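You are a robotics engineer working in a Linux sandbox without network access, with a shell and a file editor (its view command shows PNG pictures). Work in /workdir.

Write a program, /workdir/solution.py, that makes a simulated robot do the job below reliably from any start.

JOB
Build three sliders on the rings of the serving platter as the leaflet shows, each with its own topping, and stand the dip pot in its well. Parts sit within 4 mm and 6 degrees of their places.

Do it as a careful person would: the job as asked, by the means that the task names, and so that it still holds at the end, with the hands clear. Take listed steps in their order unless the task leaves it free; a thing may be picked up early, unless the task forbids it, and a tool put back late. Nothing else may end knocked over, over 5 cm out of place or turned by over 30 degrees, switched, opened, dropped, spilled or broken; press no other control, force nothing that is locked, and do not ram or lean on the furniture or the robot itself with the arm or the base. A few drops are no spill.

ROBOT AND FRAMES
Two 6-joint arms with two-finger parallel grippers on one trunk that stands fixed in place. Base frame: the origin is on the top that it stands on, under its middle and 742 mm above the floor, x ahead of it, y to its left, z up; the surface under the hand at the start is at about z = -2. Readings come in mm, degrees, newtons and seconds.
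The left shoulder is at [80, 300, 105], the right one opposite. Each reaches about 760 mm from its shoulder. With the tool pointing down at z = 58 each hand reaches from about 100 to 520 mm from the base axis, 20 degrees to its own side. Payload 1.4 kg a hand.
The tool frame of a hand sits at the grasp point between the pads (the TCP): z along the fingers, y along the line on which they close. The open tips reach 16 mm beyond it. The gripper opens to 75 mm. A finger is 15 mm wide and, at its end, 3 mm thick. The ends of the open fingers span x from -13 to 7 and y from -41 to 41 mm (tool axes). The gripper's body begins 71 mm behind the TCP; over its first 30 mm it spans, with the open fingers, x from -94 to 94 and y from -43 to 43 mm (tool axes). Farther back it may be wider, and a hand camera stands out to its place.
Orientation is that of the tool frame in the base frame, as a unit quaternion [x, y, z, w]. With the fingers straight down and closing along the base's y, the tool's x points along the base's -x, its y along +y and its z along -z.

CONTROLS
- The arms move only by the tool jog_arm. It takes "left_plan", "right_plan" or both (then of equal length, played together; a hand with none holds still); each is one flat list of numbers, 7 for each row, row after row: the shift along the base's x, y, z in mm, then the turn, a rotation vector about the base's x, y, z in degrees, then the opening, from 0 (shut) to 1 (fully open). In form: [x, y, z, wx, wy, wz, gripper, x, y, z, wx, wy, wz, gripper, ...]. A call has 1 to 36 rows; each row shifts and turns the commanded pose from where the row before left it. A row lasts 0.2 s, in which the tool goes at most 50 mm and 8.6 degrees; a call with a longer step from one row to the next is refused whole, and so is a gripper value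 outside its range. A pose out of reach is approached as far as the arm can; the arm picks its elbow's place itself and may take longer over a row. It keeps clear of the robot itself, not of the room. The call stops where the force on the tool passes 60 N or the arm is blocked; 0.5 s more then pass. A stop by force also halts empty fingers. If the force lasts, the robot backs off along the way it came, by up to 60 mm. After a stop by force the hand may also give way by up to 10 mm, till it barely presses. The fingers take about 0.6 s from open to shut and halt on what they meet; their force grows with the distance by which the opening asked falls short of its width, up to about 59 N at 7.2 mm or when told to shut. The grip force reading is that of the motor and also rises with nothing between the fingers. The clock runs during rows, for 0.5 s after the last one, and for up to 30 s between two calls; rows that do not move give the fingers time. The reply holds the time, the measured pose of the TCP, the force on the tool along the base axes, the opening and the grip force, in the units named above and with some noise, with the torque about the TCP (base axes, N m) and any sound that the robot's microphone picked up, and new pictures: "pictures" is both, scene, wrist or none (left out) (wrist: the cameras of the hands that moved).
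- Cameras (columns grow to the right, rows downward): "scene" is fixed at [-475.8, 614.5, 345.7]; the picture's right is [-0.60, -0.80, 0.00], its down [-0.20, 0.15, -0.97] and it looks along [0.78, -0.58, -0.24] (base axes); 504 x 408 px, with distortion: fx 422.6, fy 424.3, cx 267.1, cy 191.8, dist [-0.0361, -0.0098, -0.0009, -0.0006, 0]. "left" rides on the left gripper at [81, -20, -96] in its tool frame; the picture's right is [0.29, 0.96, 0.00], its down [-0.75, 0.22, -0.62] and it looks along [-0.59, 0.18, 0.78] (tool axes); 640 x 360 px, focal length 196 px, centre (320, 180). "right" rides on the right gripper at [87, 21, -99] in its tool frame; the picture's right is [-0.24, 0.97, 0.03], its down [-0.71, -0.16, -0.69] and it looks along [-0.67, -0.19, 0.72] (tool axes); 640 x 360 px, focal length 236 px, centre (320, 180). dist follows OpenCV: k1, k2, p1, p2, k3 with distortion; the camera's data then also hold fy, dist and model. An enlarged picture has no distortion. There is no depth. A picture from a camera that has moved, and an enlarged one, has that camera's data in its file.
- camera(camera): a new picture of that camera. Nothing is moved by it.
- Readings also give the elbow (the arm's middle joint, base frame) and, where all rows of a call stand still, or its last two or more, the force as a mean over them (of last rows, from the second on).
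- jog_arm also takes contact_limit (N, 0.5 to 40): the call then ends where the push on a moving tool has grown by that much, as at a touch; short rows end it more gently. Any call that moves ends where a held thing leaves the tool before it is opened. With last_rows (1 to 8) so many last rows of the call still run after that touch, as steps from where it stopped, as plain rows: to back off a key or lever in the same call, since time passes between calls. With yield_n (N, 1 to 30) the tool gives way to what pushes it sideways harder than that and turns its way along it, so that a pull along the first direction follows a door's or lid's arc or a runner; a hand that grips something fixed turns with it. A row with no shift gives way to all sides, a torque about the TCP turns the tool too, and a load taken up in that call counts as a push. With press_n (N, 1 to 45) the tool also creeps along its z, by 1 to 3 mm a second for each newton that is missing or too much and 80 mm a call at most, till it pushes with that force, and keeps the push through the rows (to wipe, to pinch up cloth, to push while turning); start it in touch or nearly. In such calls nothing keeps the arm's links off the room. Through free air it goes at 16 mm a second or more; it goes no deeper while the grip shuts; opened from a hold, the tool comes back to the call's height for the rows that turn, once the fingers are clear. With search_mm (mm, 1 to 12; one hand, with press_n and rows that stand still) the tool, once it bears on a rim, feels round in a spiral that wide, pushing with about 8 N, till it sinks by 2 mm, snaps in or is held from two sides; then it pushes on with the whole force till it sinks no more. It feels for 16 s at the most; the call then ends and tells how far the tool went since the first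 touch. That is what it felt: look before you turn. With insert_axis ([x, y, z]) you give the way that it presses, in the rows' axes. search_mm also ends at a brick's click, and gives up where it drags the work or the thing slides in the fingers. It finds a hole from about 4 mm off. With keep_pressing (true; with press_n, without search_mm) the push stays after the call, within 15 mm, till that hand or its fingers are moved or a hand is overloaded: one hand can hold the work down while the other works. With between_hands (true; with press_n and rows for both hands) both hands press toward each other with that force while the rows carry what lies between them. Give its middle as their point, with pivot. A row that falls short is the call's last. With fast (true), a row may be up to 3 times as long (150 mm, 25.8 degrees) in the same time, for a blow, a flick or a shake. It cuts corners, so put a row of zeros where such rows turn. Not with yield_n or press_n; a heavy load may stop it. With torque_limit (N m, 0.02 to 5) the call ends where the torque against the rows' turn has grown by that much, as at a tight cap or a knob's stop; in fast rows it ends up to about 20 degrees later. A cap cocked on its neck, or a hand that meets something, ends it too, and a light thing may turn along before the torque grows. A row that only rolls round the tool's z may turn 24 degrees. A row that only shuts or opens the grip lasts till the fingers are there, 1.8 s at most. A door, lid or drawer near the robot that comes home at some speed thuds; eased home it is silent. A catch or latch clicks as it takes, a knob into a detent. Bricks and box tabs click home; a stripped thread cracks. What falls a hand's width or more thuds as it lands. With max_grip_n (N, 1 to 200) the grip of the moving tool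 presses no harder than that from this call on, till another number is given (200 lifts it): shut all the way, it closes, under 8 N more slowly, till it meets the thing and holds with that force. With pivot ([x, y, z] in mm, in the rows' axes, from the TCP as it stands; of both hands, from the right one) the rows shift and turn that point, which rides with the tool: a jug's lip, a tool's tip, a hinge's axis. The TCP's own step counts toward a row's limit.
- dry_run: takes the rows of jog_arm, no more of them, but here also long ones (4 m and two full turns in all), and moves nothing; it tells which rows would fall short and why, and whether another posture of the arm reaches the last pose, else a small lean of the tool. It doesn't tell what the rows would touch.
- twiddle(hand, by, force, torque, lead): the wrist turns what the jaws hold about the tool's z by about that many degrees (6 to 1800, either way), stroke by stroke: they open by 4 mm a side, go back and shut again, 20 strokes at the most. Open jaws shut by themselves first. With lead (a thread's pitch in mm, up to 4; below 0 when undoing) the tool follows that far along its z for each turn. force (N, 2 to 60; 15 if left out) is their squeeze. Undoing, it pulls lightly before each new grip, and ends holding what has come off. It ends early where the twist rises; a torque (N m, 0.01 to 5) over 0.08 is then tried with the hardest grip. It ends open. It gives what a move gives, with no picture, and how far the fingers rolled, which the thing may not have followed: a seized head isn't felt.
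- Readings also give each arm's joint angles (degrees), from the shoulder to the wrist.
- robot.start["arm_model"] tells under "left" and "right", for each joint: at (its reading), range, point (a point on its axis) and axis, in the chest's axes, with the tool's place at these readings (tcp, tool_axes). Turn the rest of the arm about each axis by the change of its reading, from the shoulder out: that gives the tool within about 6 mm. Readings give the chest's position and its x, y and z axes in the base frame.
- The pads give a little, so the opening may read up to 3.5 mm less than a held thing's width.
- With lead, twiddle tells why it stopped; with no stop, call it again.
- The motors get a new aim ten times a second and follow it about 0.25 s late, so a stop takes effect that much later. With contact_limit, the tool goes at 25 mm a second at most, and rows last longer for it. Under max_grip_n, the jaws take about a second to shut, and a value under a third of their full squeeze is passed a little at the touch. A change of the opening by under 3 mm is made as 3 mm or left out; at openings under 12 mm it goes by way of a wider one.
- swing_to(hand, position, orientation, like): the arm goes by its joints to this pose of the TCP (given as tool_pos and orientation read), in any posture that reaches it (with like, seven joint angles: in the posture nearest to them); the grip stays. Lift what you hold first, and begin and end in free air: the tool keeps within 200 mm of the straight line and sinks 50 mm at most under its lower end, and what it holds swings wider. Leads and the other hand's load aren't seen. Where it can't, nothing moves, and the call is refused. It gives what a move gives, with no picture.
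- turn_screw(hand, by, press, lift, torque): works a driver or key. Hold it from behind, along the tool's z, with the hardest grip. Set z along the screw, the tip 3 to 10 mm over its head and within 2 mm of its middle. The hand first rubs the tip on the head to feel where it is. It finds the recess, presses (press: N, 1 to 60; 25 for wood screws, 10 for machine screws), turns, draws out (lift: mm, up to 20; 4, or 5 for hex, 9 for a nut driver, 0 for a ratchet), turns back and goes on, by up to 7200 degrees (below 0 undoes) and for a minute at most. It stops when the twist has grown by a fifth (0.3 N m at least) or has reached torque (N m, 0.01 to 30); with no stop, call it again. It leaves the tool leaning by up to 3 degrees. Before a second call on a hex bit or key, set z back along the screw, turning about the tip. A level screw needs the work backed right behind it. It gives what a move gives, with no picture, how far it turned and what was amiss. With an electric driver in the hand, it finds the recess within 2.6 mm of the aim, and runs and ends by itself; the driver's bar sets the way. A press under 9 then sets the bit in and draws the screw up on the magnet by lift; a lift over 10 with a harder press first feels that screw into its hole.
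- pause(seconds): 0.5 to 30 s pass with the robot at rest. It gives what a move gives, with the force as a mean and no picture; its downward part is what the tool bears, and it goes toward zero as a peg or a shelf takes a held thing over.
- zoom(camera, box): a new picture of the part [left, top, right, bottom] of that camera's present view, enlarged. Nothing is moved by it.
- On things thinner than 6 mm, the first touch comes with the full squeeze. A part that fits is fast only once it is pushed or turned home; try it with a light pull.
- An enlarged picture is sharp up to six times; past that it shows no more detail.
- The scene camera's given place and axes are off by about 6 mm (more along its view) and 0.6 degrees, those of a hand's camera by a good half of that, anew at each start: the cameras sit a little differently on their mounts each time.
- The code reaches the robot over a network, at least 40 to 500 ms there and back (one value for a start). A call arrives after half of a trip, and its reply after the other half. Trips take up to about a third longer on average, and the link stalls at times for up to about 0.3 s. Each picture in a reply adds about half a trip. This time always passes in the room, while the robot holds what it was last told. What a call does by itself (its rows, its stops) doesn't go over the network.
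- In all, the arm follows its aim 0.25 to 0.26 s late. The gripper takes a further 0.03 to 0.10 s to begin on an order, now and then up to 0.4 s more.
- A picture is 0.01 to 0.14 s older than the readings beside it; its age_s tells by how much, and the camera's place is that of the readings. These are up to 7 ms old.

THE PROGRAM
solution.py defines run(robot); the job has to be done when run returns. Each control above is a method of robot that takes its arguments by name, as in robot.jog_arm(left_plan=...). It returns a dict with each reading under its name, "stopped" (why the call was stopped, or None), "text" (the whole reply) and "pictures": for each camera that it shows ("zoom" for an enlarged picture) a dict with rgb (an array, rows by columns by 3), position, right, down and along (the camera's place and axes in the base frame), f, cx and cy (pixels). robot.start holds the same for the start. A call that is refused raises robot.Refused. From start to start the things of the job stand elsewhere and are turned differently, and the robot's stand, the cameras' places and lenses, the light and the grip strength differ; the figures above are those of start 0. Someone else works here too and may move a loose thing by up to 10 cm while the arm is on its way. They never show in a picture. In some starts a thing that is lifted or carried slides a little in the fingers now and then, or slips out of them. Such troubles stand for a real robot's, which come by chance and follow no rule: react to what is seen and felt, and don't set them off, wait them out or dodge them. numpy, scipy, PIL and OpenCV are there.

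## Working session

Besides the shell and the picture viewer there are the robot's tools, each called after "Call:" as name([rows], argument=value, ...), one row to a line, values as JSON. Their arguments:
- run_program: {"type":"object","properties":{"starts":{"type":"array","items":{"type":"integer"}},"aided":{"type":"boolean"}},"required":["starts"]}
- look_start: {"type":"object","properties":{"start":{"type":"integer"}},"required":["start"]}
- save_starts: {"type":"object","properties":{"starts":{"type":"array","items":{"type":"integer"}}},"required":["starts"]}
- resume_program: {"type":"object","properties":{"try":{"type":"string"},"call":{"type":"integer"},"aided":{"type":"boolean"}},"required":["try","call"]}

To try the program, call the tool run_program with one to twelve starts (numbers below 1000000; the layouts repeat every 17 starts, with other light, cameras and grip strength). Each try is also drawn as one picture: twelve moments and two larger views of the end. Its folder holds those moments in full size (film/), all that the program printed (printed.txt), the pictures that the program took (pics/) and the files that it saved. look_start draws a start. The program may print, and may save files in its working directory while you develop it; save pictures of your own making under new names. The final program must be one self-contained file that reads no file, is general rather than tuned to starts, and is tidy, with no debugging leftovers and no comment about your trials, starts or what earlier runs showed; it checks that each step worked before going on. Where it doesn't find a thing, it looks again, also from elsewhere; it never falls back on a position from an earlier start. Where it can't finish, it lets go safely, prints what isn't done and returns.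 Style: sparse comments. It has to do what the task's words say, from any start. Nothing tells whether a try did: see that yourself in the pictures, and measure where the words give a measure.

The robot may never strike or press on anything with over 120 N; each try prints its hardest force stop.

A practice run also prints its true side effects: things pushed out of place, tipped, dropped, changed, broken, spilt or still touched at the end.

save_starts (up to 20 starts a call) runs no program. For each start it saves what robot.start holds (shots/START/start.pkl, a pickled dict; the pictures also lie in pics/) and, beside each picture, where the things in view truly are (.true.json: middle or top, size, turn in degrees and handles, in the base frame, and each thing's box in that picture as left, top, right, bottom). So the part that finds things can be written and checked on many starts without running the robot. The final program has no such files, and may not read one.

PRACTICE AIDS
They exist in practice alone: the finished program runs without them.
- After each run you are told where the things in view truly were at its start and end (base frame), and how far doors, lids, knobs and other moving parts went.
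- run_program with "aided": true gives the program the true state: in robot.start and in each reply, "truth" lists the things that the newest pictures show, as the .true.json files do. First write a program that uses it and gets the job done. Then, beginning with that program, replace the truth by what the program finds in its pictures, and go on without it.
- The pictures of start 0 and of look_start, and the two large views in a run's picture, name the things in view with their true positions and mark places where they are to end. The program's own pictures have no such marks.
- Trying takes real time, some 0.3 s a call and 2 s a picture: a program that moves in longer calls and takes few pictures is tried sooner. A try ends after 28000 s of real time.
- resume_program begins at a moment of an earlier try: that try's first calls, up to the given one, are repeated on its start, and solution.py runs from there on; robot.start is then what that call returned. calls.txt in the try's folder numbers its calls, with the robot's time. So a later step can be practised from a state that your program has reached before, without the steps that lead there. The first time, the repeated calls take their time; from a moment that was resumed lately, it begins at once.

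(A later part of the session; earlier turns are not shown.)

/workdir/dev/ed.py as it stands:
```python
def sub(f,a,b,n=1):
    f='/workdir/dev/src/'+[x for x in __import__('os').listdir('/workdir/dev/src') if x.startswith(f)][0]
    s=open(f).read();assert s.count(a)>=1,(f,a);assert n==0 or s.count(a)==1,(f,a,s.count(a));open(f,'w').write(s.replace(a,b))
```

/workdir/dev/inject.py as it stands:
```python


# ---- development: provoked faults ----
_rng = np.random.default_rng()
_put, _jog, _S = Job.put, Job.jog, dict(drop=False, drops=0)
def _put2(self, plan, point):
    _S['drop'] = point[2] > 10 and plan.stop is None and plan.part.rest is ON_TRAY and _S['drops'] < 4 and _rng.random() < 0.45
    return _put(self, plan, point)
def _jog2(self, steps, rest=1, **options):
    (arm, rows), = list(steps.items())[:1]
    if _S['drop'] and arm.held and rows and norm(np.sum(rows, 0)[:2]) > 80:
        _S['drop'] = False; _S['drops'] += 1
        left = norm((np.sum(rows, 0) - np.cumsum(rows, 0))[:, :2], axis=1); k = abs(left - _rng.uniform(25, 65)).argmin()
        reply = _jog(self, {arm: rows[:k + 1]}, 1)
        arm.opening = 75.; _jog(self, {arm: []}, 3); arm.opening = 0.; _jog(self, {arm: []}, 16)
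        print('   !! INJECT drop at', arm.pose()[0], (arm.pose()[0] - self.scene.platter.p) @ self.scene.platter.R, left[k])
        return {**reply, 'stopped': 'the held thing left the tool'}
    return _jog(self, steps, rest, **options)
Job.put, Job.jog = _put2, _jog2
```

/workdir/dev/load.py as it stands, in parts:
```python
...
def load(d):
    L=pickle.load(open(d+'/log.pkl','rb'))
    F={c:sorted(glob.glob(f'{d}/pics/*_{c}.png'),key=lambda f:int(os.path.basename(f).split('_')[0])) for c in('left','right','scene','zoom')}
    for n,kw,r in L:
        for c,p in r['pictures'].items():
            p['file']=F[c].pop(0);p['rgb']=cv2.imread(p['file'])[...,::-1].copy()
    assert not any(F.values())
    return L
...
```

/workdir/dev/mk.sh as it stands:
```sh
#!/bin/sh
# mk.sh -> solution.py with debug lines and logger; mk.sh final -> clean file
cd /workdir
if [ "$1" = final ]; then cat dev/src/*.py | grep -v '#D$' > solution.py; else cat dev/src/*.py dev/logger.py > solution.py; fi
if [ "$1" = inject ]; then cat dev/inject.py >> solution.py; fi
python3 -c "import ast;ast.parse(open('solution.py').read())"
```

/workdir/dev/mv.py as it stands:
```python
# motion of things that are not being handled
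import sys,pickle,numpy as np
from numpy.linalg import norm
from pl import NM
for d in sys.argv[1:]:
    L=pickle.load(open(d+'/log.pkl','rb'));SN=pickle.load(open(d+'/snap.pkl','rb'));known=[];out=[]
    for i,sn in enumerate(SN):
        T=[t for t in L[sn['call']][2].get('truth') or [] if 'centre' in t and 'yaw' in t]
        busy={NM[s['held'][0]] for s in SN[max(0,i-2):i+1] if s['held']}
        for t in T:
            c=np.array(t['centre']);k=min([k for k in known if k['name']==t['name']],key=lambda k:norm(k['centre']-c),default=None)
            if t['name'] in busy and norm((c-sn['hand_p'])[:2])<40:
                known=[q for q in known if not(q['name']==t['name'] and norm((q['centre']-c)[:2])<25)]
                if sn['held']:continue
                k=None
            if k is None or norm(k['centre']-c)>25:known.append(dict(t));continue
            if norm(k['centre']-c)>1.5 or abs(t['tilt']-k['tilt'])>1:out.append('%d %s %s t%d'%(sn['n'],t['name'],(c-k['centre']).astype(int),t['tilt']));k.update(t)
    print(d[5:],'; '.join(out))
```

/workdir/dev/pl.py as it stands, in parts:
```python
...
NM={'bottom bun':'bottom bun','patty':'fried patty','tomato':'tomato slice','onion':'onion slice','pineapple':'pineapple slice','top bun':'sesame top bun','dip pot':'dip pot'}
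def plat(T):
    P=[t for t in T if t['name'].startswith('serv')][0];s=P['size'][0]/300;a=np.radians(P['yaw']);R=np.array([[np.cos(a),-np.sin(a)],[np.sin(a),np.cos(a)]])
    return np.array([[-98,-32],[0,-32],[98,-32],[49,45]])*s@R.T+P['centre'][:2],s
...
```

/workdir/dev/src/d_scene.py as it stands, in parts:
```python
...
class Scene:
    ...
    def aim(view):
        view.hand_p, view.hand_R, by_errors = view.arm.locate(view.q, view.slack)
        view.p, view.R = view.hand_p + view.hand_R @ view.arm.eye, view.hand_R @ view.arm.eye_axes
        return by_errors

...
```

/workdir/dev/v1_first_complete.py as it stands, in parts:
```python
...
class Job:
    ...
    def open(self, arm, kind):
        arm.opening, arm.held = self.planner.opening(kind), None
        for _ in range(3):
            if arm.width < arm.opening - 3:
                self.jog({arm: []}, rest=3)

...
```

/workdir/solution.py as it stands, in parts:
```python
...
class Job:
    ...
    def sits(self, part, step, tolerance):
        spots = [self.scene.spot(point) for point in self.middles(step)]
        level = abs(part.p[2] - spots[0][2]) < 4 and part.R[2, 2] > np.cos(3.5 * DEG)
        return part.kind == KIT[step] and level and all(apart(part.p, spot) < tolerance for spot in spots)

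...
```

View /workdir/dev/m1.png

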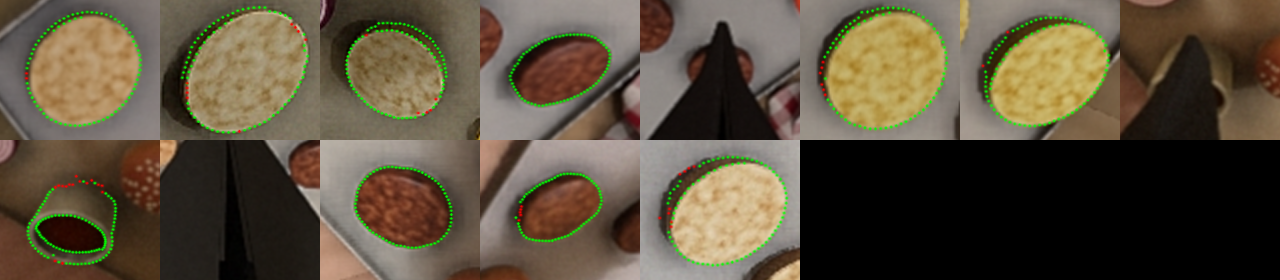

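```bash
cd /workdir && export OMP_NUM_THREADS=1; cat dev/pl3.py | head -40; python3 dev/pl3.py runs/02[6-8]_* | tail -25
```

```text
# stack heights and post-check error after fitting the truth's rounding
import sys,pickle,numpy as np,collections
from pl import plat,NM
from numpy.linalg import norm
from scipy.optimize import lsq_linear
np.set_printoptions(precision=2,suppress=True,linewidth=200)
Z=collections.defaultdict(list);D=collections.defaultdict(list);TR=collections.defaultdict(list);SZ=collections.defaultdict(list)
for d in sys.argv[1:]:
    L=pickle.load(open(d+'/log.pkl','rb'));SN=pickle.load(open(d+'/snap.pkl','rb'));T0=L[0][2]['truth'];G,s=plat(T0);P=[t for t in T0 if t['name'].startswith('serv')][0];rows=[]
    for t in T0:
        if t['name'] in NM.values():TR[t['name']].append((t['centre'][2]-P['centre'][2]+9*s-3.8)/s);SZ[t['name']].append(np.array(t['size'])/s)
    for i,sn in enumerate(SN[:-2]):
        a=SN[i+2]
        if sn['held'] and not SN[i+1]['held'] and L[a['call']][0]=='zoom':
            kind=sn['held'][0];k=np.argmin(norm(G-sn['hand_p'][:2],axis=1));g=G[k];y=sn['hand_R'][:2,1];y=y/norm(y);A=np.array([[-y[1],y[0]],y])
            t=min([t for t in L[a['call']][2]['truth'] if t['name']==NM[kind]],key=lambda t:norm(t['centre'][:2]-g),default=None)
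            if not t or norm(t['centre'][:2]-g)>25 or a['parts'][-1][0]!=kind:continue
            spot=a['platter'][0]+a['common'][2]*a['platter'][1]@[*[[-98,-32],[0,-32],[98,-32],[49,45]][k],0]
            e,m=(t['centre'][:2]-g),(a['parts'][-1][1]-spot)[:2]
            if norm(m)>25:continue
            Z[kind+(str(k==2) if kind=='top bun' else '')].append((t['centre'][2]-P['centre'][2])/s-9);r=g-P['centre'][:2]
            rows.append((kind,A,e,m,np.array([[1,0,-r[1]*np.pi/180,r[0]/300],[0,1,r[0]*np.pi/180,r[1]/300]])))
    J=np.vstack([r[4] for r in rows]);b=np.concatenate([r[3]-r[2] for r in rows])
    x=lsq_linear(np.vstack([J/.6,np.eye(4)/.5]),np.r_[b/.6,0,0,0,0],(-.5,.5)).x
    R=np.array([r[1]@(r[3]-r[2]-r[4]@x) for r in rows])
    print(d[5:],'size %.3f'%(SN[-1]['common'][2]/s),x,'mean',R.mean(0),'sd',R.std(0),'max',abs(R).max(0))
    for r,v in zip(rows,R):D[r[0]].append(np.r_[v,r[1]@(r[2]+r[4]@x)])
for k,v in Z.items():print(k,'centre z %.2f +- %.2f'%(np.mean(v),np.std(v)))
for k,v in TR.items():print(k,'on tray centre z %.2f +- %.2f'%(np.mean(v),np.std(v)),np.mean(SZ[k],0))
for k,v in D.items():print('%-10s diff/true mean'%k,np.mean(v,0),'sd',np.std(v,0),'mad sd',1.48*np.median(abs(v-np.median(v,0)),0))
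028_start214 size 1.000 [-0.04  0.34 -0.43  0.2 ] mean [-0.02  0.01] sd [0.71 0.41] max [1.61 0.97]
028_start215 size 0.996 [-0.06 -0.5   0.46  0.35] mean [-0.33 -0.09] sd [0.8  0.35] max [2.54 0.84]
028_start229 size 1.004 [-0.34 -0.36  0.1  -0.11] mean [ 0.01 -0.08] sd [0.39 0.44] max [0.81 1.11]
dip pot centre z 12.40 +- 1.22
bottom bun centre z 7.97 +- 0.31
patty centre z 23.00 +- 0.36
pineapple centre z 35.28 +- 0.29
tomato centre z 34.97 +- 0.37
onion centre z 34.95 +- 0.36
top bunTrue centre z 54.97 +- 0.42
top bunFalse centre z 53.79 +- 0.44
bottom bun on tray centre z 8.03 +- 0.35 [58.05 58.05 15.96]
fried patty on tray centre z 7.02 +- 0.35 [56.03 54.48 13.93]
tomato slice on tray centre z 4.92 +- 0.38 [52.07 50.66 10.04]
sesame top bun on tray centre z 13.87 +- 0.46 [58.05 58.05 27.94]
onion slice on tray centre z 4.92 +- 0.38 [50.12 48.63 10.04]
pineapple slice on tray centre z 5.41 +- 0.41 [55.07 53.52 11.04]
dip pot on tray centre z 18.07 +- 0.33 [52.07 50.66 35.96]
dip pot    diff/true mean [-0.57 -0.1  -0.86  0.03] sd [1.25 0.38 1.92 0.83] mad sd [0.31 0.34 1.5  0.79]
bottom bun diff/true mean [-0.2  -0.01 -0.66 -0.13] sd [0.39 0.4  0.88 0.89] mad sd [0.39 0.44 0.78 0.78]
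patty      diff/true mean [-0.03  0.02 -0.31 -0.65] sd [0.61 0.5  1.22 0.99] mad sd [0.53 0.35 1.23 0.99]
pineapple  diff/true mean [ 0.26  0.17 -0.18 -0.02] sd [0.58 0.68 1.17 1.08] mad sd [0.81 0.5  1.09 1.24]
tomato     diff/true mean [ 0.52  0.    0.34 -0.14] sd [0.43 0.5  1.06 1.41] mad sd [0.32 0.56 0.5  1.79]
onion      diff/true mean [ 0.35 -0.03 -0.51  0.72] sd [0.55 0.22 0.92 0.93] mad sd [0.69 0.22 0.73 0.86]
top bun    diff/true mean [ 0.64  0.1  -0.09  0.32] sd [0.75 0.77 1.25 1.26] mad sd [0.67 0.47 1.14 1.26]
```

```bash
cd /workdir && python3 - <<'E'
import sys; sys.path.insert(0,'/workdir/dev')
from ed import sub
sub('f',"3.4 if kind == 'dip pot' else 2.6","3.4 if kind == 'dip pot' else 2.3")
sub('f',"if not self.sits(part, step, tolerance - 0.3):","if not self.sits(part, step, tolerance - 0.25):")
E
ls runs/029_start210 runs/029_start210/film; ls runs/029_start210/pics | tail -4; sh dev/mk.sh; grep -c INJECT solution.py
```

```text
runs/029_start210:
calls.txt
film
film.png
log.pkl
out.txt
pics
printed.txt
snap.pkl
solution.py

runs/029_start210/film:
00_0s.png
01_50s.png
02_86s.png
03_131s.png
04_182s.png
05_255s.png
06_326s.png
07_448s.png
08_618s.png
09_778s.png
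10_925s.png
11_1041s.png
616_left.json
616_left.png
618_left.json
618_left.png
0
```

Call:
run_program(starts=[207,216,217,218,219,220,230,231], aided=true)

```text
start 207: the program ran to its end; ended at 597 s after 517 calls; force stops 0; side effects: none; picture: runs/030_start207/film.png
truly, at the start (base frame, mm): serving platter middle [344.0, -207.0, 9.0], turned 95.0 degrees; bottom bun middle [262.0, -552.0, 12.0], turned 62.0 degrees; fried patty middle [375.0, 190.0, 11.0], turned -90.0 degrees; tomato slice middle [279.0, 175.0, 8.0], turned -55.0 degrees; sesame top bun middle [349.0, -613.0, 18.0], turned -92.0 degrees; bottom bun middle [265.0, 96.0, 12.0], turned 63.0 degrees; fried patty middle [376.0, 108.0, 11.0], turned -40.0 degrees; onion slice middle [263.0, -622.0, 8.0], turned -38.0 degrees; sesame top bun middle [371.0, -542.0, 18.0], turned 102.0 degrees; bottom bun middle [300.0, 19.0, 12.0], turned -160.0 degrees; fried patty middle [376.0, 26.0, 11.0], turned 10.0 degrees; pineapple slice middle [258.0, -459.0, 9.0], turned 12.0 degrees; sesame top bun middle [463.0, 64.0, 18.0], turned 68.0 degrees; dip pot middle [373.0, -454.0, 22.0], turned 25.0 degrees; napkin middle [351.0, 369.0, 25.0], its own corners [[388.0, 415.0, 0.0], [227.0, 385.0, 8.0], [383.0, 299.0, 35.0], [473.0, 325.0, 2.0]], 21% lying open; cream tray middle [348.0, -538.0, 5.0], turned -88.0 degrees
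truly, at the end (base frame, mm): serving platter middle [344.0, -207.0, 9.0], turned 95.0 degrees; bottom bun middle [384.0, -303.0, 26.0], turned 111.0 degrees; fried patty middle [369.0, -105.0, 41.0], turned -103.0 degrees; tomato slice middle [385.0, -305.0, 54.0], turned -121.0 degrees; sesame top bun middle [369.0, -103.0, 74.0], turned -4.0 degrees; bottom bun middle [377.0, -205.0, 26.0], turned 18.0 degrees; fried patty middle [378.0, -205.0, 41.0], turned -85.0 degrees; onion slice middle [377.0, -206.0, 54.0], turned 45.0 degrees; sesame top bun middle [378.0, -204.0, 73.0], turned 176.0 degrees; bottom bun middle [368.0, -104.0, 26.0], turned 149.0 degrees; fried patty middle [385.0, -304.0, 41.0], turned -56.0 degrees; pineapple slice middle [369.0, -104.0, 54.0], turned 91.0 degrees; sesame top bun middle [385.0, -305.0, 73.0], turned -63.0 degrees; dip pot middle [295.0, -159.0, 30.0], turned 80.0 degrees; napkin middle [351.0, 369.0, 25.0], its own corners [[388.0, 415.0, 0.0], [227.0, 385.0, 8.0], [383.0, 299.0, 35.0], [473.0, 325.0, 2.0]], 21% lying open; cream tray middle [348.0, -538.0, 5.0], turned -88.0 degrees
The platter is complete.

start 216: the program ran to its end; ended at 494 s after 388 calls; force stops 0; side effects: none; picture: runs/030_start216/film.png
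truly, at the start (base frame, mm): serving platter middle [219.0, 63.0, -1.0], turned -179.0 degrees; fried patty middle [295.0, 389.0, 1.0], turned -83.0 degrees; tomato slice middle [266.0, -328.0, -1.0], turned 49.0 degrees; sesame top bun middle [369.0, -219.0, 8.0], turned -72.0 degrees; bottom bun middle [218.0, 307.0, 2.0], turned 128.0 degrees; fried patty middle [306.0, 311.0, 1.0], turned -33.0 degrees; onion slice middle [262.0, -392.0, -1.0], turned -40.0 degrees; sesame top bun middle [366.0, -377.0, 8.0], turned 14.0 degrees; bottom bun middle [190.0, 217.0, 2.0], turned -114.0 degrees; fried patty middle [316.0, 232.0, 1.0], turned 17.0 degrees; pineapple slice middle [261.0, -233.0, -1.0], turned 10.0 degrees; sesame top bun middle [395.0, 280.0, 8.0], turned -72.0 degrees; dip pot middle [375.0, -311.0, 12.0], turned -174.0 degrees; cream tray middle [347.0, -312.0, -4.0], turned -90.0 degrees; white tray middle [292.0, 309.0, -4.0], turned -83.0 degrees; napkin middle [274.0, 577.0, 16.0], its own corners [[307.0, 627.0, -9.0], [149.0, 583.0, -2.0], [312.0, 511.0, 26.0], [399.0, 545.0, -7.0]], 21% lying open
truly, at the end (base frame, mm): serving platter middle [219.0, 63.0, -1.0], turned -179.0 degrees; bottom bun middle [316.0, 96.0, 16.0], turned 65.0 degrees; fried patty middle [316.0, 96.0, 31.0], turned 179.0 degrees; tomato slice middle [314.0, 96.0, 43.0], turned 155.0 degrees; sesame top bun middle [120.0, 93.0, 63.0], turned -2.0 degrees; bottom bun middle [121.0, 92.0, 16.0], turned 52.0 degrees; fried patty middle [120.0, 92.0, 31.0], turned -87.0 degrees; onion slice middle [217.0, 95.0, 43.0], turned 69.0 degrees; sesame top bun middle [315.0, 96.0, 62.0], turned 85.0 degrees; bottom bun middle [217.0, 94.0, 16.0], turned 156.0 degrees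; fried patty middle [217.0, 95.0, 31.0], turned 11.0 degrees; pineapple slice middle [121.0, 93.0, 43.0], turned 47.0 degrees; sesame top bun middle [217.0, 94.0, 62.0], turned -120.0 degrees; dip pot middle [172.0, 17.0, 20.0], turned -141.0 degrees; white tray middle [292.0, 309.0, -4.0], turned -83.0 degrees; cream tray middle [347.0, -312.0, -4.0], turned -90.0 degrees
The platter is complete.

start 217: the program ran to its end; ended at 723 s after 648 calls; force stops 0; side effects: none; picture: runs/030_start217/film.png
truly, at the start (base frame, mm): serving platter middle [274.0, 179.0, 0.0], turned 171.0 degrees; bottom bun middle [255.0, -236.0, 3.0], turned -117.0 degrees; fried patty middle [442.0, 510.0, 2.0], turned -97.0 degrees; tomato slice middle [337.0, 532.0, 0.0], turned -7.0 degrees; sesame top bun middle [361.0, -152.0, 9.0], turned -139.0 degrees; bottom bun middle [322.0, 453.0, 3.0], turned 153.0 degrees; fried patty middle [433.0, 430.0, 2.0], turned -47.0 degrees; onion slice middle [244.0, -306.0, 0.0], turned -48.0 degrees; sesame top bun middle [376.0, -232.0, 9.0], turned 114.0 degrees; bottom bun middle [332.0, 355.0, 3.0], turned 67.0 degrees; fried patty middle [423.0, 350.0, 2.0], turned 3.0 degrees; pineapple slice middle [266.0, -147.0, 0.0], turned 2.0 degrees; sesame top bun middle [503.0, 346.0, 9.0], turned 105.0 degrees; dip pot middle [355.0, -303.0, 13.0], turned 34.0 degrees; cream tray middle [341.0, -238.0, -3.0], turned -98.0 degrees; white tray middle [419.0, 432.0, -3.0], turned -97.0 degrees
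truly, at the end (base frame, mm): serving platter middle [274.0, 179.0, 0.0], turned 171.0 degrees; bottom bun middle [279.0, 211.0, 17.0], turned -38.0 degrees; fried patty middle [375.0, 194.0, 31.0], turned 176.0 degrees; tomato slice middle [375.0, 195.0, 43.0], turned -95.0 degrees; sesame top bun middle [376.0, 194.0, 62.0], turned -93.0 degrees; bottom bun middle [184.0, 224.0, 17.0], turned 128.0 degrees; fried patty middle [280.0, 211.0, 32.0], turned -67.0 degrees; onion slice middle [280.0, 210.0, 44.0], turned 41.0 degrees; sesame top bun middle [279.0, 211.0, 62.0], turned -110.0 degrees; bottom bun middle [376.0, 195.0, 17.0], turned 38.0 degrees; fried patty middle [184.0, 225.0, 31.0], turned -4.0 degrees; pineapple slice middle [185.0, 225.0, 44.0], turned 68.0 degrees; sesame top bun middle [186.0, 224.0, 63.0], turned 101.0 degrees; dip pot middle [220.0, 143.0, 21.0], turned 84.0 degrees; cream tray middle [341.0, -238.0, -3.0], turned -98.0 degrees; white tray middle [419.0, 432.0, -3.0], turned -97.0 degrees
The platter is complete.

start 218: the program ran to its end; ended at 583 s after 532 calls; force stops 0; side effects: none; picture: runs/030_start218/film.png
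truly, at the start (base frame, mm): serving platter middle [344.0, 14.0, 3.0], turned -171.0 degrees; bottom bun middle [297.0, 397.0, 5.0], turned 73.0 degrees; fried patty middle [406.0, 374.0, 4.0], turned -97.0 degrees; tomato slice middle [283.0, -370.0, 2.0], turned 17.0 degrees; sesame top bun middle [388.0, -308.0, 12.0], turned 75.0 degrees; bottom bun middle [300.0, 312.0, 5.0], turned 49.0 degrees; fried patty middle [397.0, 295.0, 4.0], turned -47.0 degrees; onion slice middle [263.0, -457.0, 2.0], turned -46.0 degrees; sesame top bun middle [385.0, -391.0, 12.0], turned -54.0 degrees; bottom bun middle [286.0, 236.0, 5.0], turned -118.0 degrees; fried patty middle [387.0, 215.0, 4.0], turned 3.0 degrees; pineapple slice middle [279.0, -298.0, 3.0], turned 4.0 degrees; sesame top bun middle [379.0, -469.0, 12.0], turned 109.0 degrees; dip pot middle [471.0, 210.0, 16.0], turned 148.0 degrees; white tray middle [382.0, 297.0, -1.0], turned -97.0 degrees; cream tray middle [356.0, -386.0, -1.0], turned -96.0 degrees
truly, at the end (base frame, mm): serving platter middle [344.0, 14.0, 3.0], turned -171.0 degrees; bottom bun middle [339.0, 46.0, 20.0], turned -38.0 degrees; fried patty middle [441.0, 61.0, 36.0], turned 159.0 degrees; tomato slice middle [442.0, 61.0, 48.0], turned 96.0 degrees; sesame top bun middle [340.0, 46.0, 68.0], turned 179.0 degrees; bottom bun middle [441.0, 61.0, 20.0], turned 14.0 degrees; onion slice middle [338.0, 48.0, 49.0], turned 56.0 degrees; sesame top bun middle [238.0, 32.0, 69.0], turned 46.0 degrees; fried patty middle [339.0, 45.0, 36.0], turned 16.0 degrees; sesame top bun middle [442.0, 62.0, 68.0], turned -149.0 degrees; dip pot middle [301.0, -41.0, 25.0], turned 108.0 degrees; cream tray middle [356.0, -386.0,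 -1.0], turned -96.0 degrees; white tray middle [382.0, 297.0, -1.0], turned -97.0 degrees; napkin middle [404.0, 548.0, 19.0], its own corners [[445.0, 591.0, -6.0], [282.0, 576.0, 1.0], [429.0, 477.0, 29.0], [521.0, 494.0, -4.0]], 21% lying open
The platter is complete.

start 219: the program ran to its end; ended at 593 s after 463 calls; force stops 0; side effects: none; picture: runs/030_start219/film.png
truly, at the start (base frame, mm): serving platter middle [285.0, 145.0, 4.0], turned -168.0 degrees; bottom bun middle [240.0, 404.0, 7.0], turned 93.0 degrees; fried patty middle [323.0, 500.0, 6.0], turned -83.0 degrees; tomato slice middle [224.0, 471.0, 4.0], turned -102.0 degrees; sesame top bun middle [418.0, -119.0, 13.0], turned -75.0 degrees; bottom bun middle [304.0, -212.0, 7.0], turned 43.0 degrees; fried patty middle [333.0, 417.0, 6.0], turned -33.0 degrees; onion slice middle [318.0, -304.0, 4.0], turned -33.0 degrees; sesame top bun middle [420.0, -215.0, 13.0], turned -168.0 degrees; bottom bun middle [253.0, 324.0, 7.0], turned 45.0 degrees; fried patty middle [344.0, 334.0, 6.0], turned 17.0 degrees; pineapple slice middle [297.0, -138.0, 4.0], turned 17.0 degrees; sesame top bun middle [422.0, -302.0, 13.0], turned 153.0 degrees; dip pot middle [450.0, 372.0, 17.0], turned 162.0 degrees; cream tray middle [397.0, -210.0, 1.0], turned -83.0 degrees; white tray middle [318.0, 415.0, 1.0], turned -83.0 degrees
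truly, at the end (base frame, mm): serving platter middle [285.0, 145.0, 4.0], turned -168.0 degrees; bottom bun middle [183.0, 156.0, 21.0], turned -14.0 degrees; fried patty middle [377.0, 195.0, 36.0], turned -158.0 degrees; tomato slice middle [376.0, 195.0, 48.0], turned -165.0 degrees; sesame top bun middle [280.0, 174.0, 67.0], turned -67.0 degrees; bottom bun middle [278.0, 176.0, 21.0], turned 69.0 degrees; fried patty middle [279.0, 176.0, 36.0], turned -84.0 degrees; onion slice middle [279.0, 175.0, 48.0], turned 35.0 degrees; sesame top bun middle [180.0, 158.0, 68.0], turned -95.0 degrees; bottom bun middle [377.0, 195.0, 21.0], turned 30.0 degrees; fried patty middle [182.0, 156.0, 36.0], turned -38.0 degrees; pineapple slice middle [182.0, 157.0, 49.0], turned 38.0 degrees; sesame top bun middle [374.0, 195.0, 67.0], turned -78.0 degrees; dip pot middle [246.0, 91.0, 25.0], turned 106.0 degrees; white tray middle [318.0, 415.0, 1.0], turned -83.0 degrees; napkin middle [292.0, 671.0, 20.0], its own corners [[324.0, 721.0, -5.0], [167.0, 674.0, 3.0], [331.0, 606.0, 31.0], [418.0, 641.0, -3.0]], 21% lying open
The platter is complete.

start 220: the program ran to its end; ended at 486 s after 431 calls; force stops 0; side effects: none; picture: runs/030_start220/film.png
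truly, at the start (base frame, mm): serving platter middle [307.0, 63.0, 3.0], turned 9.0 degrees; bottom bun middle [185.0, 473.0, 5.0], turned -85.0 degrees; fried patty middle [304.0, 469.0, 4.0], turned -85.0 degrees; tomato slice middle [251.0, -232.0, 2.0], turned -63.0 degrees; sesame top bun middle [345.0, -149.0, 11.0], turned -88.0 degrees; bottom bun middle [193.0, 391.0, 5.0], turned 131.0 degrees; fried patty middle [311.0, 391.0, 4.0], turned -35.0 degrees; onion slice middle [255.0, -310.0, 2.0], turned -37.0 degrees; sesame top bun middle [396.0, 359.0, 11.0], turned 31.0 degrees; bottom bun middle [228.0, 315.0, 5.0], turned -125.0 degrees; fried patty middle [317.0, 313.0, 4.0], turned 15.0 degrees; pineapple slice middle [247.0, -154.0, 3.0], turned 13.0 degrees; sesame top bun middle [373.0, -296.0, 11.0], turned 31.0 degrees; dip pot middle [327.0, -216.0, 15.0], turned 17.0 degrees; cream tray middle [335.0, -228.0, -1.0], turned -87.0 degrees; white tray middle [297.0, 390.0, -1.0], turned -85.0 degrees
truly, at the end (base frame, mm): serving platter middle [307.0, 63.0, 3.0], turned 9.0 degrees; bottom bun middle [214.0, 14.0, 20.0], turned 145.0 degrees; fried patty middle [312.0, 30.0, 35.0], turned 160.0 degrees; tomato slice middle [214.0, 16.0, 47.0], turned -7.0 degrees; sesame top bun middle [409.0, 46.0, 67.0], turned -91.0 degrees; bottom bun middle [311.0, 29.0, 20.0], turned 16.0 degrees; fried patty middle [214.0, 15.0, 35.0], turned -109.0 degrees; sesame top bun middle [312.0, 31.0, 66.0], turned -28.0 degrees; bottom bun middle [410.0, 45.0, 20.0], turned 142.0 degrees; fried patty middle [410.0, 44.0, 35.0], turned -95.0 degrees; pineapple slice middle [410.0, 45.0, 47.0], turned 45.0 degrees; sesame top bun middle [214.0, 15.0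, 66.0], turned 97.0 degrees; dip pot middle [347.0, 114.0, 24.0], turned 45.0 degrees; white tray middle [297.0, 390.0, -1.0], turned -85.0 degrees; cream tray middle [335.0, -228.0, -1.0], turned -87.0 degrees; napkin middle [291.0, 661.0, 19.0], its own corners [[326.0, 709.0, -6.0], [167.0, 671.0, 2.0], [327.0, 593.0, 29.0], [415.0, 624.0, -4.0]], 21% lying open
The platter is complete.

start 230: the program ran to its end; ended at 637 s after 655 calls; force stops 0; side effects: none; picture: runs/030_start230/film.png
truly, at the start (base frame, mm): serving platter middle [312.0, -80.0, 1.0], turned -157.0 degrees; bottom bun middle [297.0, -393.0, 4.0], turned 36.0 degrees; fried patty middle [358.0, 329.0, 3.0], turned -87.0 degrees; tomato slice middle [241.0, 327.0, 1.0], turned 137.0 degrees; sesame top bun middle [384.0, -320.0, 10.0], turned -126.0 degrees; bottom bun middle [252.0, 244.0, 4.0], turned -12.0 degrees; fried patty middle [363.0, 247.0, 3.0], turned -37.0 degrees; onion slice middle [295.0, -475.0, 1.0], turned -41.0 degrees; sesame top bun middle [458.0, 211.0, 10.0], turned 150.0 degrees; fried patty middle [368.0, 165.0, 3.0], turned 13.0 degrees; pineapple slice middle [298.0, -311.0, 1.0], turned 9.0 degrees; sesame top bun middle [399.0, -462.0, 10.0], turned 16.0 degrees; dip pot middle [410.0, -392.0, 14.0], turned 3.0 degrees; white tray middle [348.0, 246.0, -2.0], turned -87.0 degrees; cream tray middle [385.0, -395.0, -2.0], turned -91.0 degrees; napkin middle [331.0, 508.0, 17.0], its own corners [[365.0, 556.0, -7.0], [207.0, 517.0, 0.0], [367.0, 440.0, 28.0], [455.0, 471.0, -6.0]], 21% lying open
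truly, at the end (base frame, mm): serving platter middle [312.0, -80.0, 1.0], turned -157.0 degrees; bottom bun middle [390.0, -11.0, 18.0], turned 101.0 degrees; fried patty middle [299.0, -52.0, 33.0], turned -147.0 degrees; tomato slice middle [389.0, -14.0, 45.0], turned 34.0 degrees; sesame top bun middle [209.0, -87.0, 65.0], turned -67.0 degrees; bottom bun middle [296.0, -51.0, 18.0], turned -68.0 degrees; fried patty middle [208.0, -88.0, 33.0], turned -95.0 degrees; onion slice middle [299.0, -51.0, 45.0], turned 42.0 degrees; sesame top bun middle [300.0, -49.0, 64.0], turned 97.0 degrees; bottom bun middle [207.0, -89.0, 18.0], turned -70.0 degrees; fried patty middle [389.0, -13.0, 33.0], turned 13.0 degrees; pineapple slice middle [209.0, -87.0, 45.0], turned 101.0 degrees; sesame top bun middle [389.0, -12.0, 64.0], turned 63.0 degrees; dip pot middle [285.0, -139.0, 22.0], turned 94.0 degrees; napkin middle [331.0, 508.0, 17.0], its own corners [[365.0, 556.0, -7.0], [207.0, 517.0, 0.0], [367.0, 440.0, 28.0], [455.0, 471.0, -6.0]], 21% lying open; cream tray middle [385.0, -395.0, -2.0], turned -91.0 degrees
The platter is complete.

start 231: the program ran to its end; ended at 495 s after 435 calls; force stops 0; side effects: none; picture: runs/030_start231/film.png
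truly, at the start (base frame, mm): serving platter middle [286.0, -49.0, 2.0], turned -19.0 degrees; bottom bun middle [281.0, 330.0, 5.0], turned -122.0 degrees; fried patty middle [366.0, 334.0, 4.0], turned -92.0 degrees; tomato slice middle [237.0, -369.0, 2.0], turned 149.0 degrees; sesame top bun middle [432.0, 209.0, 11.0], turned 111.0 degrees; bottom bun middle [270.0, 258.0, 5.0], turned 98.0 degrees; fried patty middle [362.0, 252.0, 4.0], turned -42.0 degrees; onion slice middle [229.0, -455.0, 2.0], turned -42.0 degrees; sesame top bun middle [353.0, -370.0, 11.0], turned -89.0 degrees; bottom bun middle [261.0, 179.0, 5.0], turned -81.0 degrees; fried patty middle [359.0, 170.0, 4.0], turned 8.0 degrees; pineapple slice middle [236.0, -291.0, 2.0], turned 8.0 degrees; sesame top bun middle [333.0, -475.0, 11.0], turned 55.0 degrees; dip pot middle [339.0, -296.0, 16.0], turned -48.0 degrees; white tray middle [348.0, 252.0, -2.0], turned -92.0 degrees; cream tray middle [320.0, -377.0, -2.0], turned -92.0 degrees
truly, at the end (base frame, mm): serving platter middle [286.0, -49.0, 2.0], turned -19.0 degrees; bottom bun middle [274.0, -83.0, 20.0], turned 139.0 degrees; sesame top bun middle [274.0, -82.0, 69.0], turned 53.0 degrees; fried patty middle [372.0, -113.0, 36.0], turned -87.0 degrees; onion slice middle [275.0, -81.0, 49.0], turned 57.0 degrees; sesame top bun middle [176.0, -47.0, 69.0], turned -10.0 degrees; bottom bun middle [374.0, -115.0, 20.0], turned -119.0 degrees; fried patty middle [275.0, -81.0, 36.0], turned -81.0 degrees; pineapple slice middle [374.0, -114.0, 49.0], turned 76.0 degrees; sesame top bun middle [374.0, -115.0, 70.0], turned 168.0 degrees; dip pot middle [352.0, -19.0, 24.0], turned -45.0 degrees; cream tray middle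 [320.0, -377.0, -2.0], turned -92.0 degrees; napkin middle [351.0, 513.0, 18.0], its own corners [[390.0, 557.0, -7.0], [228.0, 536.0, 1.0], [379.0, 442.0, 28.0], [471.0, 463.0, -5.0]], 21% lying open; white tray middle [348.0, 252.0, -2.0], turned -92.0 degrees
The platter is complete.
```

```bash
cd /workdir && export OMP_NUM_THREADS=1; python3 dev/ev.py runs/030_*; python3 dev/pl3.py runs/030_* | grep -v "centre z"; python3 dev/mv.py runs/030_* | tail; for r in runs/030_*; do echo $r; grep -E "placed|!!|found " $r/out.txt | sed 's/array//g; s/), (.*//; s/[][(]//g; s/placed //; s/bottom bun/B/; s/top bun/T/; s/patty/P/; s/tomato/to/; s/onion/on/; s/pineapple/pi/; s/dip pot/D/; s/,[^,]*$//; s/  */ /g; s/, /,/' | cut -c1-30| tr '\n' ';'; echo; done
```

```text
030_start207 | The platter is complete. | plans 17 stock 1 moved 0 found 0 shift 0 !! 0 notseen 0 t 596.7
      bot 2.0 fri 0.6 tom 0.8 ses 0.8 | bot 0.9 fri 1.5 oni 1.9 ses 1.3 | bot 0.1 fri 1.5 pin 1.0 ses 1.4 | dip 2.4
030_start216 | The platter is complete. | plans 13 stock 1 moved 1 found 0 shift 0 !! 0 notseen 0 t 493.8
      bot 0.5 fri 0.5 tom 1.8 ses 0.9 | bot 1.6 fri 1.5 oni 1.5 ses 1.6 | bot 1.1 fri 1.6 pin 0.1 ses 1.1 | dip 1.0
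030_start217 | The platter is complete. | plans 23 stock 2 moved 0 found 1 shift 0 !! 1 notseen 0 t 723.1
      bot 1.2 fri 1.1 tom 0.2 ses 1.7 | bot 0.7 fri 1.3 oni 1.1 ses 0.7 | bot 1.7 fri 1.0 pin 1.9 ses 3.2 | dip 1.0
030_start218 | The platter is complete. | plans 18 stock 1 moved 0 found 0 shift 0 !! 0 notseen 0 t 582.6
      bot 2.3 fri 2.3 tom 3.0 ses 2.4 | bot 1.0 fri 2.0 oni 1.3 ses 1.6 | bot 2.0 fri 2.0 pin 1.0 ses 1.0 | dip 0.6
030_start219 | The platter is complete. | plans 16 stock 1 moved 0 found 1 shift 0 !! 0 notseen 0 t 592.9
      bot 2.9 fri 2.9 tom 2.4 ses 2.5 | bot 0.7 fri 0.9 oni 1.8 ses 3.1 | bot 1.5 fri 0.5 pin 1.1 ses 2.5 | dip 0.7
030_start220 | The platter is complete. | plans 15 stock 1 moved 0 found 0 shift 0 !! 0 notseen 0 t 486.4
      bot 1.6 fri 0.7 tom 0.5 ses 0.7 | bot 2.3 fri 1.1 oni 0.9 ses 0.1 | bot 1.6 fri 2.6 pin 1.6 ses 1.0 | dip 2.4
030_start230 | The platter is complete. | plans 23 stock 1 moved 0 found 1 shift 0 !! 2 notseen 0 t 636.8
      bot 1.6 fri 0.7 tom 1.6 ses 0.7 | bot 3.6 fri 1.5 oni 0.6 ses 1.7 | bot 2.6 fri 1.8 pin 1.9 ses 1.9 | dip 1.4
030_start231 | The platter is complete. | plans 15 stock 1 moved 1 found 0 shift 0 !! 0 notseen 0 t 494.9
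      bot 1.8 fri 2.0 tom 0.2 ses 0.2 | bot 1.9 fri 0.3 oni 0.3 ses 1.1 | bot 0.4 fri 2.9 pin 1.3 ses 0.4 | dip 1.9
030_start207 size 0.997 [ 0.04  0.07  0.38 -0.06] mean [0.01 0.02] sd [0.53 0.33] max [1.13 0.78]
030_start216 size 1.003 [ 0.27  0.31 -0.31 -0.32] mean [0.01 0.15] sd [0.63 0.24] max [1.35 0.54]
030_start217 size 1.001 [-0.5   0.17 -0.35 -0.5 ] mean [ 0.18 -0.03] sd [0.78 0.38] max [1.67 1.12]
030_start218 size 1.001 [-0.5   0.36  0.14 -0.47] mean [0.19 0.13] sd [0.72 0.31] max [1.88 0.92]
030_start219 size 0.999 [-0.4   0.15  0.5   0.1 ] mean [0.09 0.  ] sd [0.57 0.28] max [1.1 0.7]
030_start220 size 0.999 [-0.    0.11 -0.27  0.03] mean [-0.06 -0.08] sd [0.76 0.2 ] max [1.54 0.48]
030_start230 size 1.002 [ 0.32 -0.44  0.14 -0.5 ] mean [-0.21 -0.05] sd [0.91 0.4 ] max [2.1  1.06]
030_start231 size 0.998 [-0.13  0.13 -0.21  0.22] mean [-0.05  0.28] sd [0.78 0.29] max [1.76 0.59]
dip pot    diff/true mean [-0.41 -0.07 -0.49  0.14] sd [0.44 0.24 1.27 0.48] mad sd [0.44 0.18 1.2  0.25]
bottom bun diff/true mean [-0.05  0.1  -0.59 -0.57] sd [0.34 0.31 0.72 0.93] mad sd [0.35 0.19 0.7  0.89]
patty      diff/true mean [-0.21 -0.03 -0.46 -0.71] sd [0.74 0.26 1.38 0.88] mad sd [0.74 0.3  1.04 0.75]
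pineapple  diff/true mean [ 0.4   0.08 -0.42 -0.01] sd [0.38 0.25 0.9  0.65] mad sd [0.35 0.22 0.5  0.49]
tomato     diff/true mean [ 0.54  0.14 -0.46 -0.3 ] sd [0.55 0.22 1.61 0.89] mad sd [0.46 0.18 1.68 1.23]
onion      diff/true mean [-0.2   0.02  0.2   0.23] sd [0.31 0.25 0.74 0.99] mad sd [0.17 0.26 0.58 1.24]
top bun    diff/true mean [ 0.14  0.06 -0.6   0.05] sd [1.01 0.47 1.28 0.86] mad sd [1.06 0.46 1.16 0.67]
030_start207 
030_start216 
030_start217 
030_start218 
030_start219 
030_start220 
030_start230 120 bottom bun [-2  1 -1] t0; 186 bottom bun [-1 -1  1] t0
030_start231 
runs/030_start207
 D 1.4,-1.3; B 0.9,-0. ; B -0.4,-0.6; B 0.1,0.6; P 0.4,-0.4; P -1.3,3.6; P -0.3,-0.8; P -0.9,-0.5; pi -0.2,0. ; to 1.5,2.8; to 0.1,0.4; on -1.5,-0.5; T 1.2,-0.3; T 0.6,0.8; T -0. ,-2.5; T 220.8,78.1; T -0. ,0.2;
runs/030_start216
 D -1. ,-0.1; B -0.9,0.3; B -0.8,-0.2; B 1. ,0.4; P -0.,1.; P 0.8,-0.6; P -0.5,0.3; pi 0.2,0.1; to 1.5,0.8; on 1. ,-0.9; T 0.1,-2. ; T 1.2,0.4; T 1.3,1.5;
runs/030_start217
 D -0.1,-1. ; B -1.1,0.4; B -1.3,0.4; B 0.4,-0.5; P -1.1,-0.1; P -0.7,-0.5; P 0.7,1.3; pi 1.7,0.2; pi -1.5,-0.4; to 0.3,0.6; on 1.2,1. ; on -1.1,0.2; T -2.4,-0.3; T -2.7,-1.4; T -3. ,-1.2; T -2.1,0.2; !! stopped in row 1 right han; T None; found T 382.1 -225.7 -6.1 -0.; T -63.6,72.8; T 1.4,-0.7; T 0.6,-0.7; T 32.8,73.1; T 2.3,0.5; T 0.5,1. ;
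runs/030_start218
 D -0.4,0.5; B -1.7,2.7; B -0.5,1.4; B -0.3,1.6; B 0.5,0.4; P 0.3,1.8; P 1.6,-0. ; P -1.,2.; to 0.4,-0.8; to -1.1,2.4; to -1.3,2.9; to -1.3,1.4; on 0.6,-1.8; pi -0.1,0.6; T 0.1,0.5; T 0.1,-0.6; T -0.6,-2.4; T -0.1,0.4;
runs/030_start219
 D -0.3,0.1; found B 228.7 316. 1.3 0. 0. ; B -0.4,1.5; B -1.3,0.3; B 0.9,-0.1; P 0.5,0.5; P 0.1,0.5; P -0.1,1. ; to 0.7,0.8; pi 0.2,-0.2; on 0.9,1.3; T 1.6,-0.8; T 2.4,2. ; T 0.1,2. ; T 30. ,74.8; T 0.8,0.8;
runs/030_start220
 D -0.5,-0.8; B -0.5,-1.7; B -0.8,-1.5; B -0.6,-0.8; P -0.7,-0.2; P -1.5,-2. ; P 0.2,-2. ; P -0.6,-2.6; P -0.6,-2.2; pi -0.8,-1.5; on 0.8,0.2; to -0.7,0.7; T -0.5,0.3; T -0.6,0.8; T -1.1,-1.3;
runs/030_start230
 D -1.6,-0.6; B 1.7,-0.5; B -0.8,-0.4; !! stopped in row 17 left han; B None; found B 304.8 -16.6 12.4 -0. ; !! doubt B 387.2 -12.4 11. ; B -0.7,-1.3; B 0.4,1.1; P 2. ,1.3; P 0.9,-0.3; P 1.2,2.5; P 0. ,3.9; P -0. ,1.7; P -0.2,1. ; P 0.1,0.7; to 3.1,-2.3; to 0.5,0.4; on 0.5,0.4; pi 0. ,-1. ; T -1.6,-1.8; T -2.2,-2.4; T -1.4,-1.6; T 0.1,4.1; T -1.9,-0.3; T 2. ,-0.9;
runs/030_start231
 D 0.8,2.1; B -0. ,0.2; B -0.2,-1.5; B -0.1,-1.3; P -1.2,0.2; P -0.1,-1.9; P -1.3,-2.8; P -0.2,0.5; to -1. ,0. ; pi -1.2,0.8; on -0.7,0.7; T -1. ,0.4; T -1.9,0.4; T -0.8,0. ;
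```

```bash
cd /workdir && export OMP_NUM_THREADS=1; cat > dev/t45.py <<'E'
# placement miss (measured, relative to aim) in the tool frame
import sys,pickle,numpy as np,re
from pl import plat,NM
from numpy.linalg import norm
np.set_printoptions(precision=2,suppress=True,linewidth=200)
num=lambda s:np.array([float(x) for x in re.findall(r'-?\d+\.?\d*(?:e[-+]?\d+)?',s)])
def table(d):
    L=pickle.load(open(d+'/log.pkl','rb'));SN={s['n']:s for s in pickle.load(open(d+'/snap.pkl','rb'))};rows=[];raws=[]
    G,s=plat(L[0][2]['truth'])
    for l in open(d+'/out.txt'):
        if l.startswith('PLAN'):aim=num(l[l.index('['):l.index(']')]);direct=l.strip().endswith('None');held=False;raws=[]
        if l.startswith('   held ['):held=True;raws.append(np.r_[num(l.split('raw')[0]),num(l.split('raw')[1])[:4]])
        if l.startswith('   width'):w=num(l)[-1]
        if 'settle' in l:last=num(l)
        if l.startswith('   inspect'):n=int(l.split()[1])
        if l.startswith('   placed') and 'None' not in l and direct and held:
            sn=SN[n];kind=sn['parts'][-1][0];y=sn['hand_R'][:2,1];y=y/norm(y);A=np.array([[-y[1],y[0]],y]);P=sn['platter']
            m=(sn['parts'][-1][1]-P[0]-sn['common'][2]*P[1]@aim)[:2]
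            k=np.argmin(norm(G-sn['hand_p'][:2],axis=1));t=min([t for t in L[sn['call']][2]['truth'] if t['name']==NM[kind]],key=lambda t:norm(t['centre'][:2]-G[k]))
            e=t['centre'][:2]-G[k]-(P[1]@np.r_[aim[:2]-[[-98,-32],[0,-32],[98,-32],[49,45]][k],0])[:2]
            if kind!='dip pot' and norm(m)<6:rows.append(dict(d=d,arm=sn['arm'],kind=kind,aim=tuple(aim),m=A@m,e=A@e,last=A@last[:2],gap=last[2],raws=np.array(raws),w=w,tilt=np.degrees(np.arccos(-sn['hand_R'][2,2])),n=n,ring=k))
    return rows
if __name__=='__main__':
    R=[r for d in sys.argv[1:] for r in table(d)];pickle.dump(R,open('/tmp/R.pkl','wb'))
    for arm in('left','right'):
        for kind in list(NM)+[None]:
            r=[x for x in R if x['arm']==arm and kind in(x['kind'],None)]
            if r:print(arm,kind,len(r),'meas',np.mean([x['m'] for x in r],0),np.std([x['m'] for x in r],0),'minus last',np.mean([x['m']-x['last'] for x in r],0),np.std([x['m']-x['last'] for x in r],0),'true',np.mean([x['e'] for x in r],0))
    for k0 in(1e9,4,2,1):
      for same in(1,3):
        out=[]
        for i,x in enumerate(R):
            p=[(y['m']-y['last'],same if y['aim']==x['aim'] else 1) for y in R[:i] if y['d']==x['d'] and y['arm']==x['arm']]
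            b=sum(a*w for a,w in p)/(k0+sum(w for a,w in p));out.append(np.r_[x['m']-b,x['e']-b])
        out=np.array(out);print(k0,same,np.sqrt((out**2).mean(0)),(norm(out[:,:2],axis=1)>2.3).mean().round(3))
E
python3 dev/t45.py runs/02[6-8]_* runs/030_*
```

```text
left bottom bun 44 meas [-0.92 -0.58] [0.8  0.71] minus last [-0.82 -0.62] [0.68 0.74] true [-0.97 -0.6 ]
left patty 62 meas [-0.23 -0.62] [1.07 0.64] minus last [-0.07 -0.55] [1.01 0.69] true [-0.21 -0.47]
left tomato 15 meas [ 0.33 -0.66] [1.36 0.66] minus last [ 0.64 -0.62] [1.42 0.67] true [-0.61 -0.57]
left onion 3 meas [ 0.05 -0.51] [0.74 0.16] minus last [-0.08 -0.71] [0.44 0.37] true [-0.11  0.  ]
left pineapple 6 meas [-0.03 -0.19] [1.11 0.45] minus last [0.04 0.05] [1.3 0.3] true [-0.42 -0.29]
left top bun 30 meas [ 0.03 -0.3 ] [1.7  1.03] minus last [ 0.02 -0.34] [1.68 1.07] true [-0.67 -0.39]
left None 160 meas [-0.31 -0.53] [1.25 0.75] minus last [-0.19 -0.52] [1.23 0.79] true [-0.55 -0.49]
right bottom bun 21 meas [-0.48  0.4 ] [0.87 0.54] minus last [-0.72  0.46] [0.73 0.62] true [-0.38  0.33]
right patty 11 meas [0.   0.09] [1.44 0.31] minus last [ 0.19 -0.15] [1.13 0.44] true [ 0.33 -0.28]
right tomato 11 meas [0.64 0.75] [1.36 0.66] minus last [0.49 0.91] [1.04 0.79] true [0.61 0.37]
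right onion 21 meas [-0.24  0.77] [0.87 0.71] minus last [-0.27  0.83] [0.67 0.81] true [-0.47  0.54]
right pineapple 16 meas [-0.22  0.48] [0.61 0.44] minus last [0.05 0.5 ] [0.68 0.53] true [-0.82  0.15]
right top bun 46 meas [-0.04  0.59] [1.31 0.51] minus last [0.05 0.62] [1.11 0.65] true [-0.62  0.38]
right None 126 meas [-0.11  0.55] [1.16 0.58] minus last [-0.08  0.57] [1.   0.71] true [-0.39  0.31]
1000000000.0 1 [1.23 0.87 1.27 0.97] 0.091
1000000000.0 3 [1.23 0.87 1.27 0.97] 0.091
4 1 [1.23 0.77 1.23 0.92] 0.091
4 3 [1.23 0.77 1.24 0.92] 0.094
2 1 [1.24 0.75 1.22 0.92] 0.101
2 3 [1.25 0.76 1.24 0.92] 0.105
1 1 [1.25 0.75 1.23 0.93] 0.101
1 3 [1.26 0.76 1.25 0.93] 0.105
```

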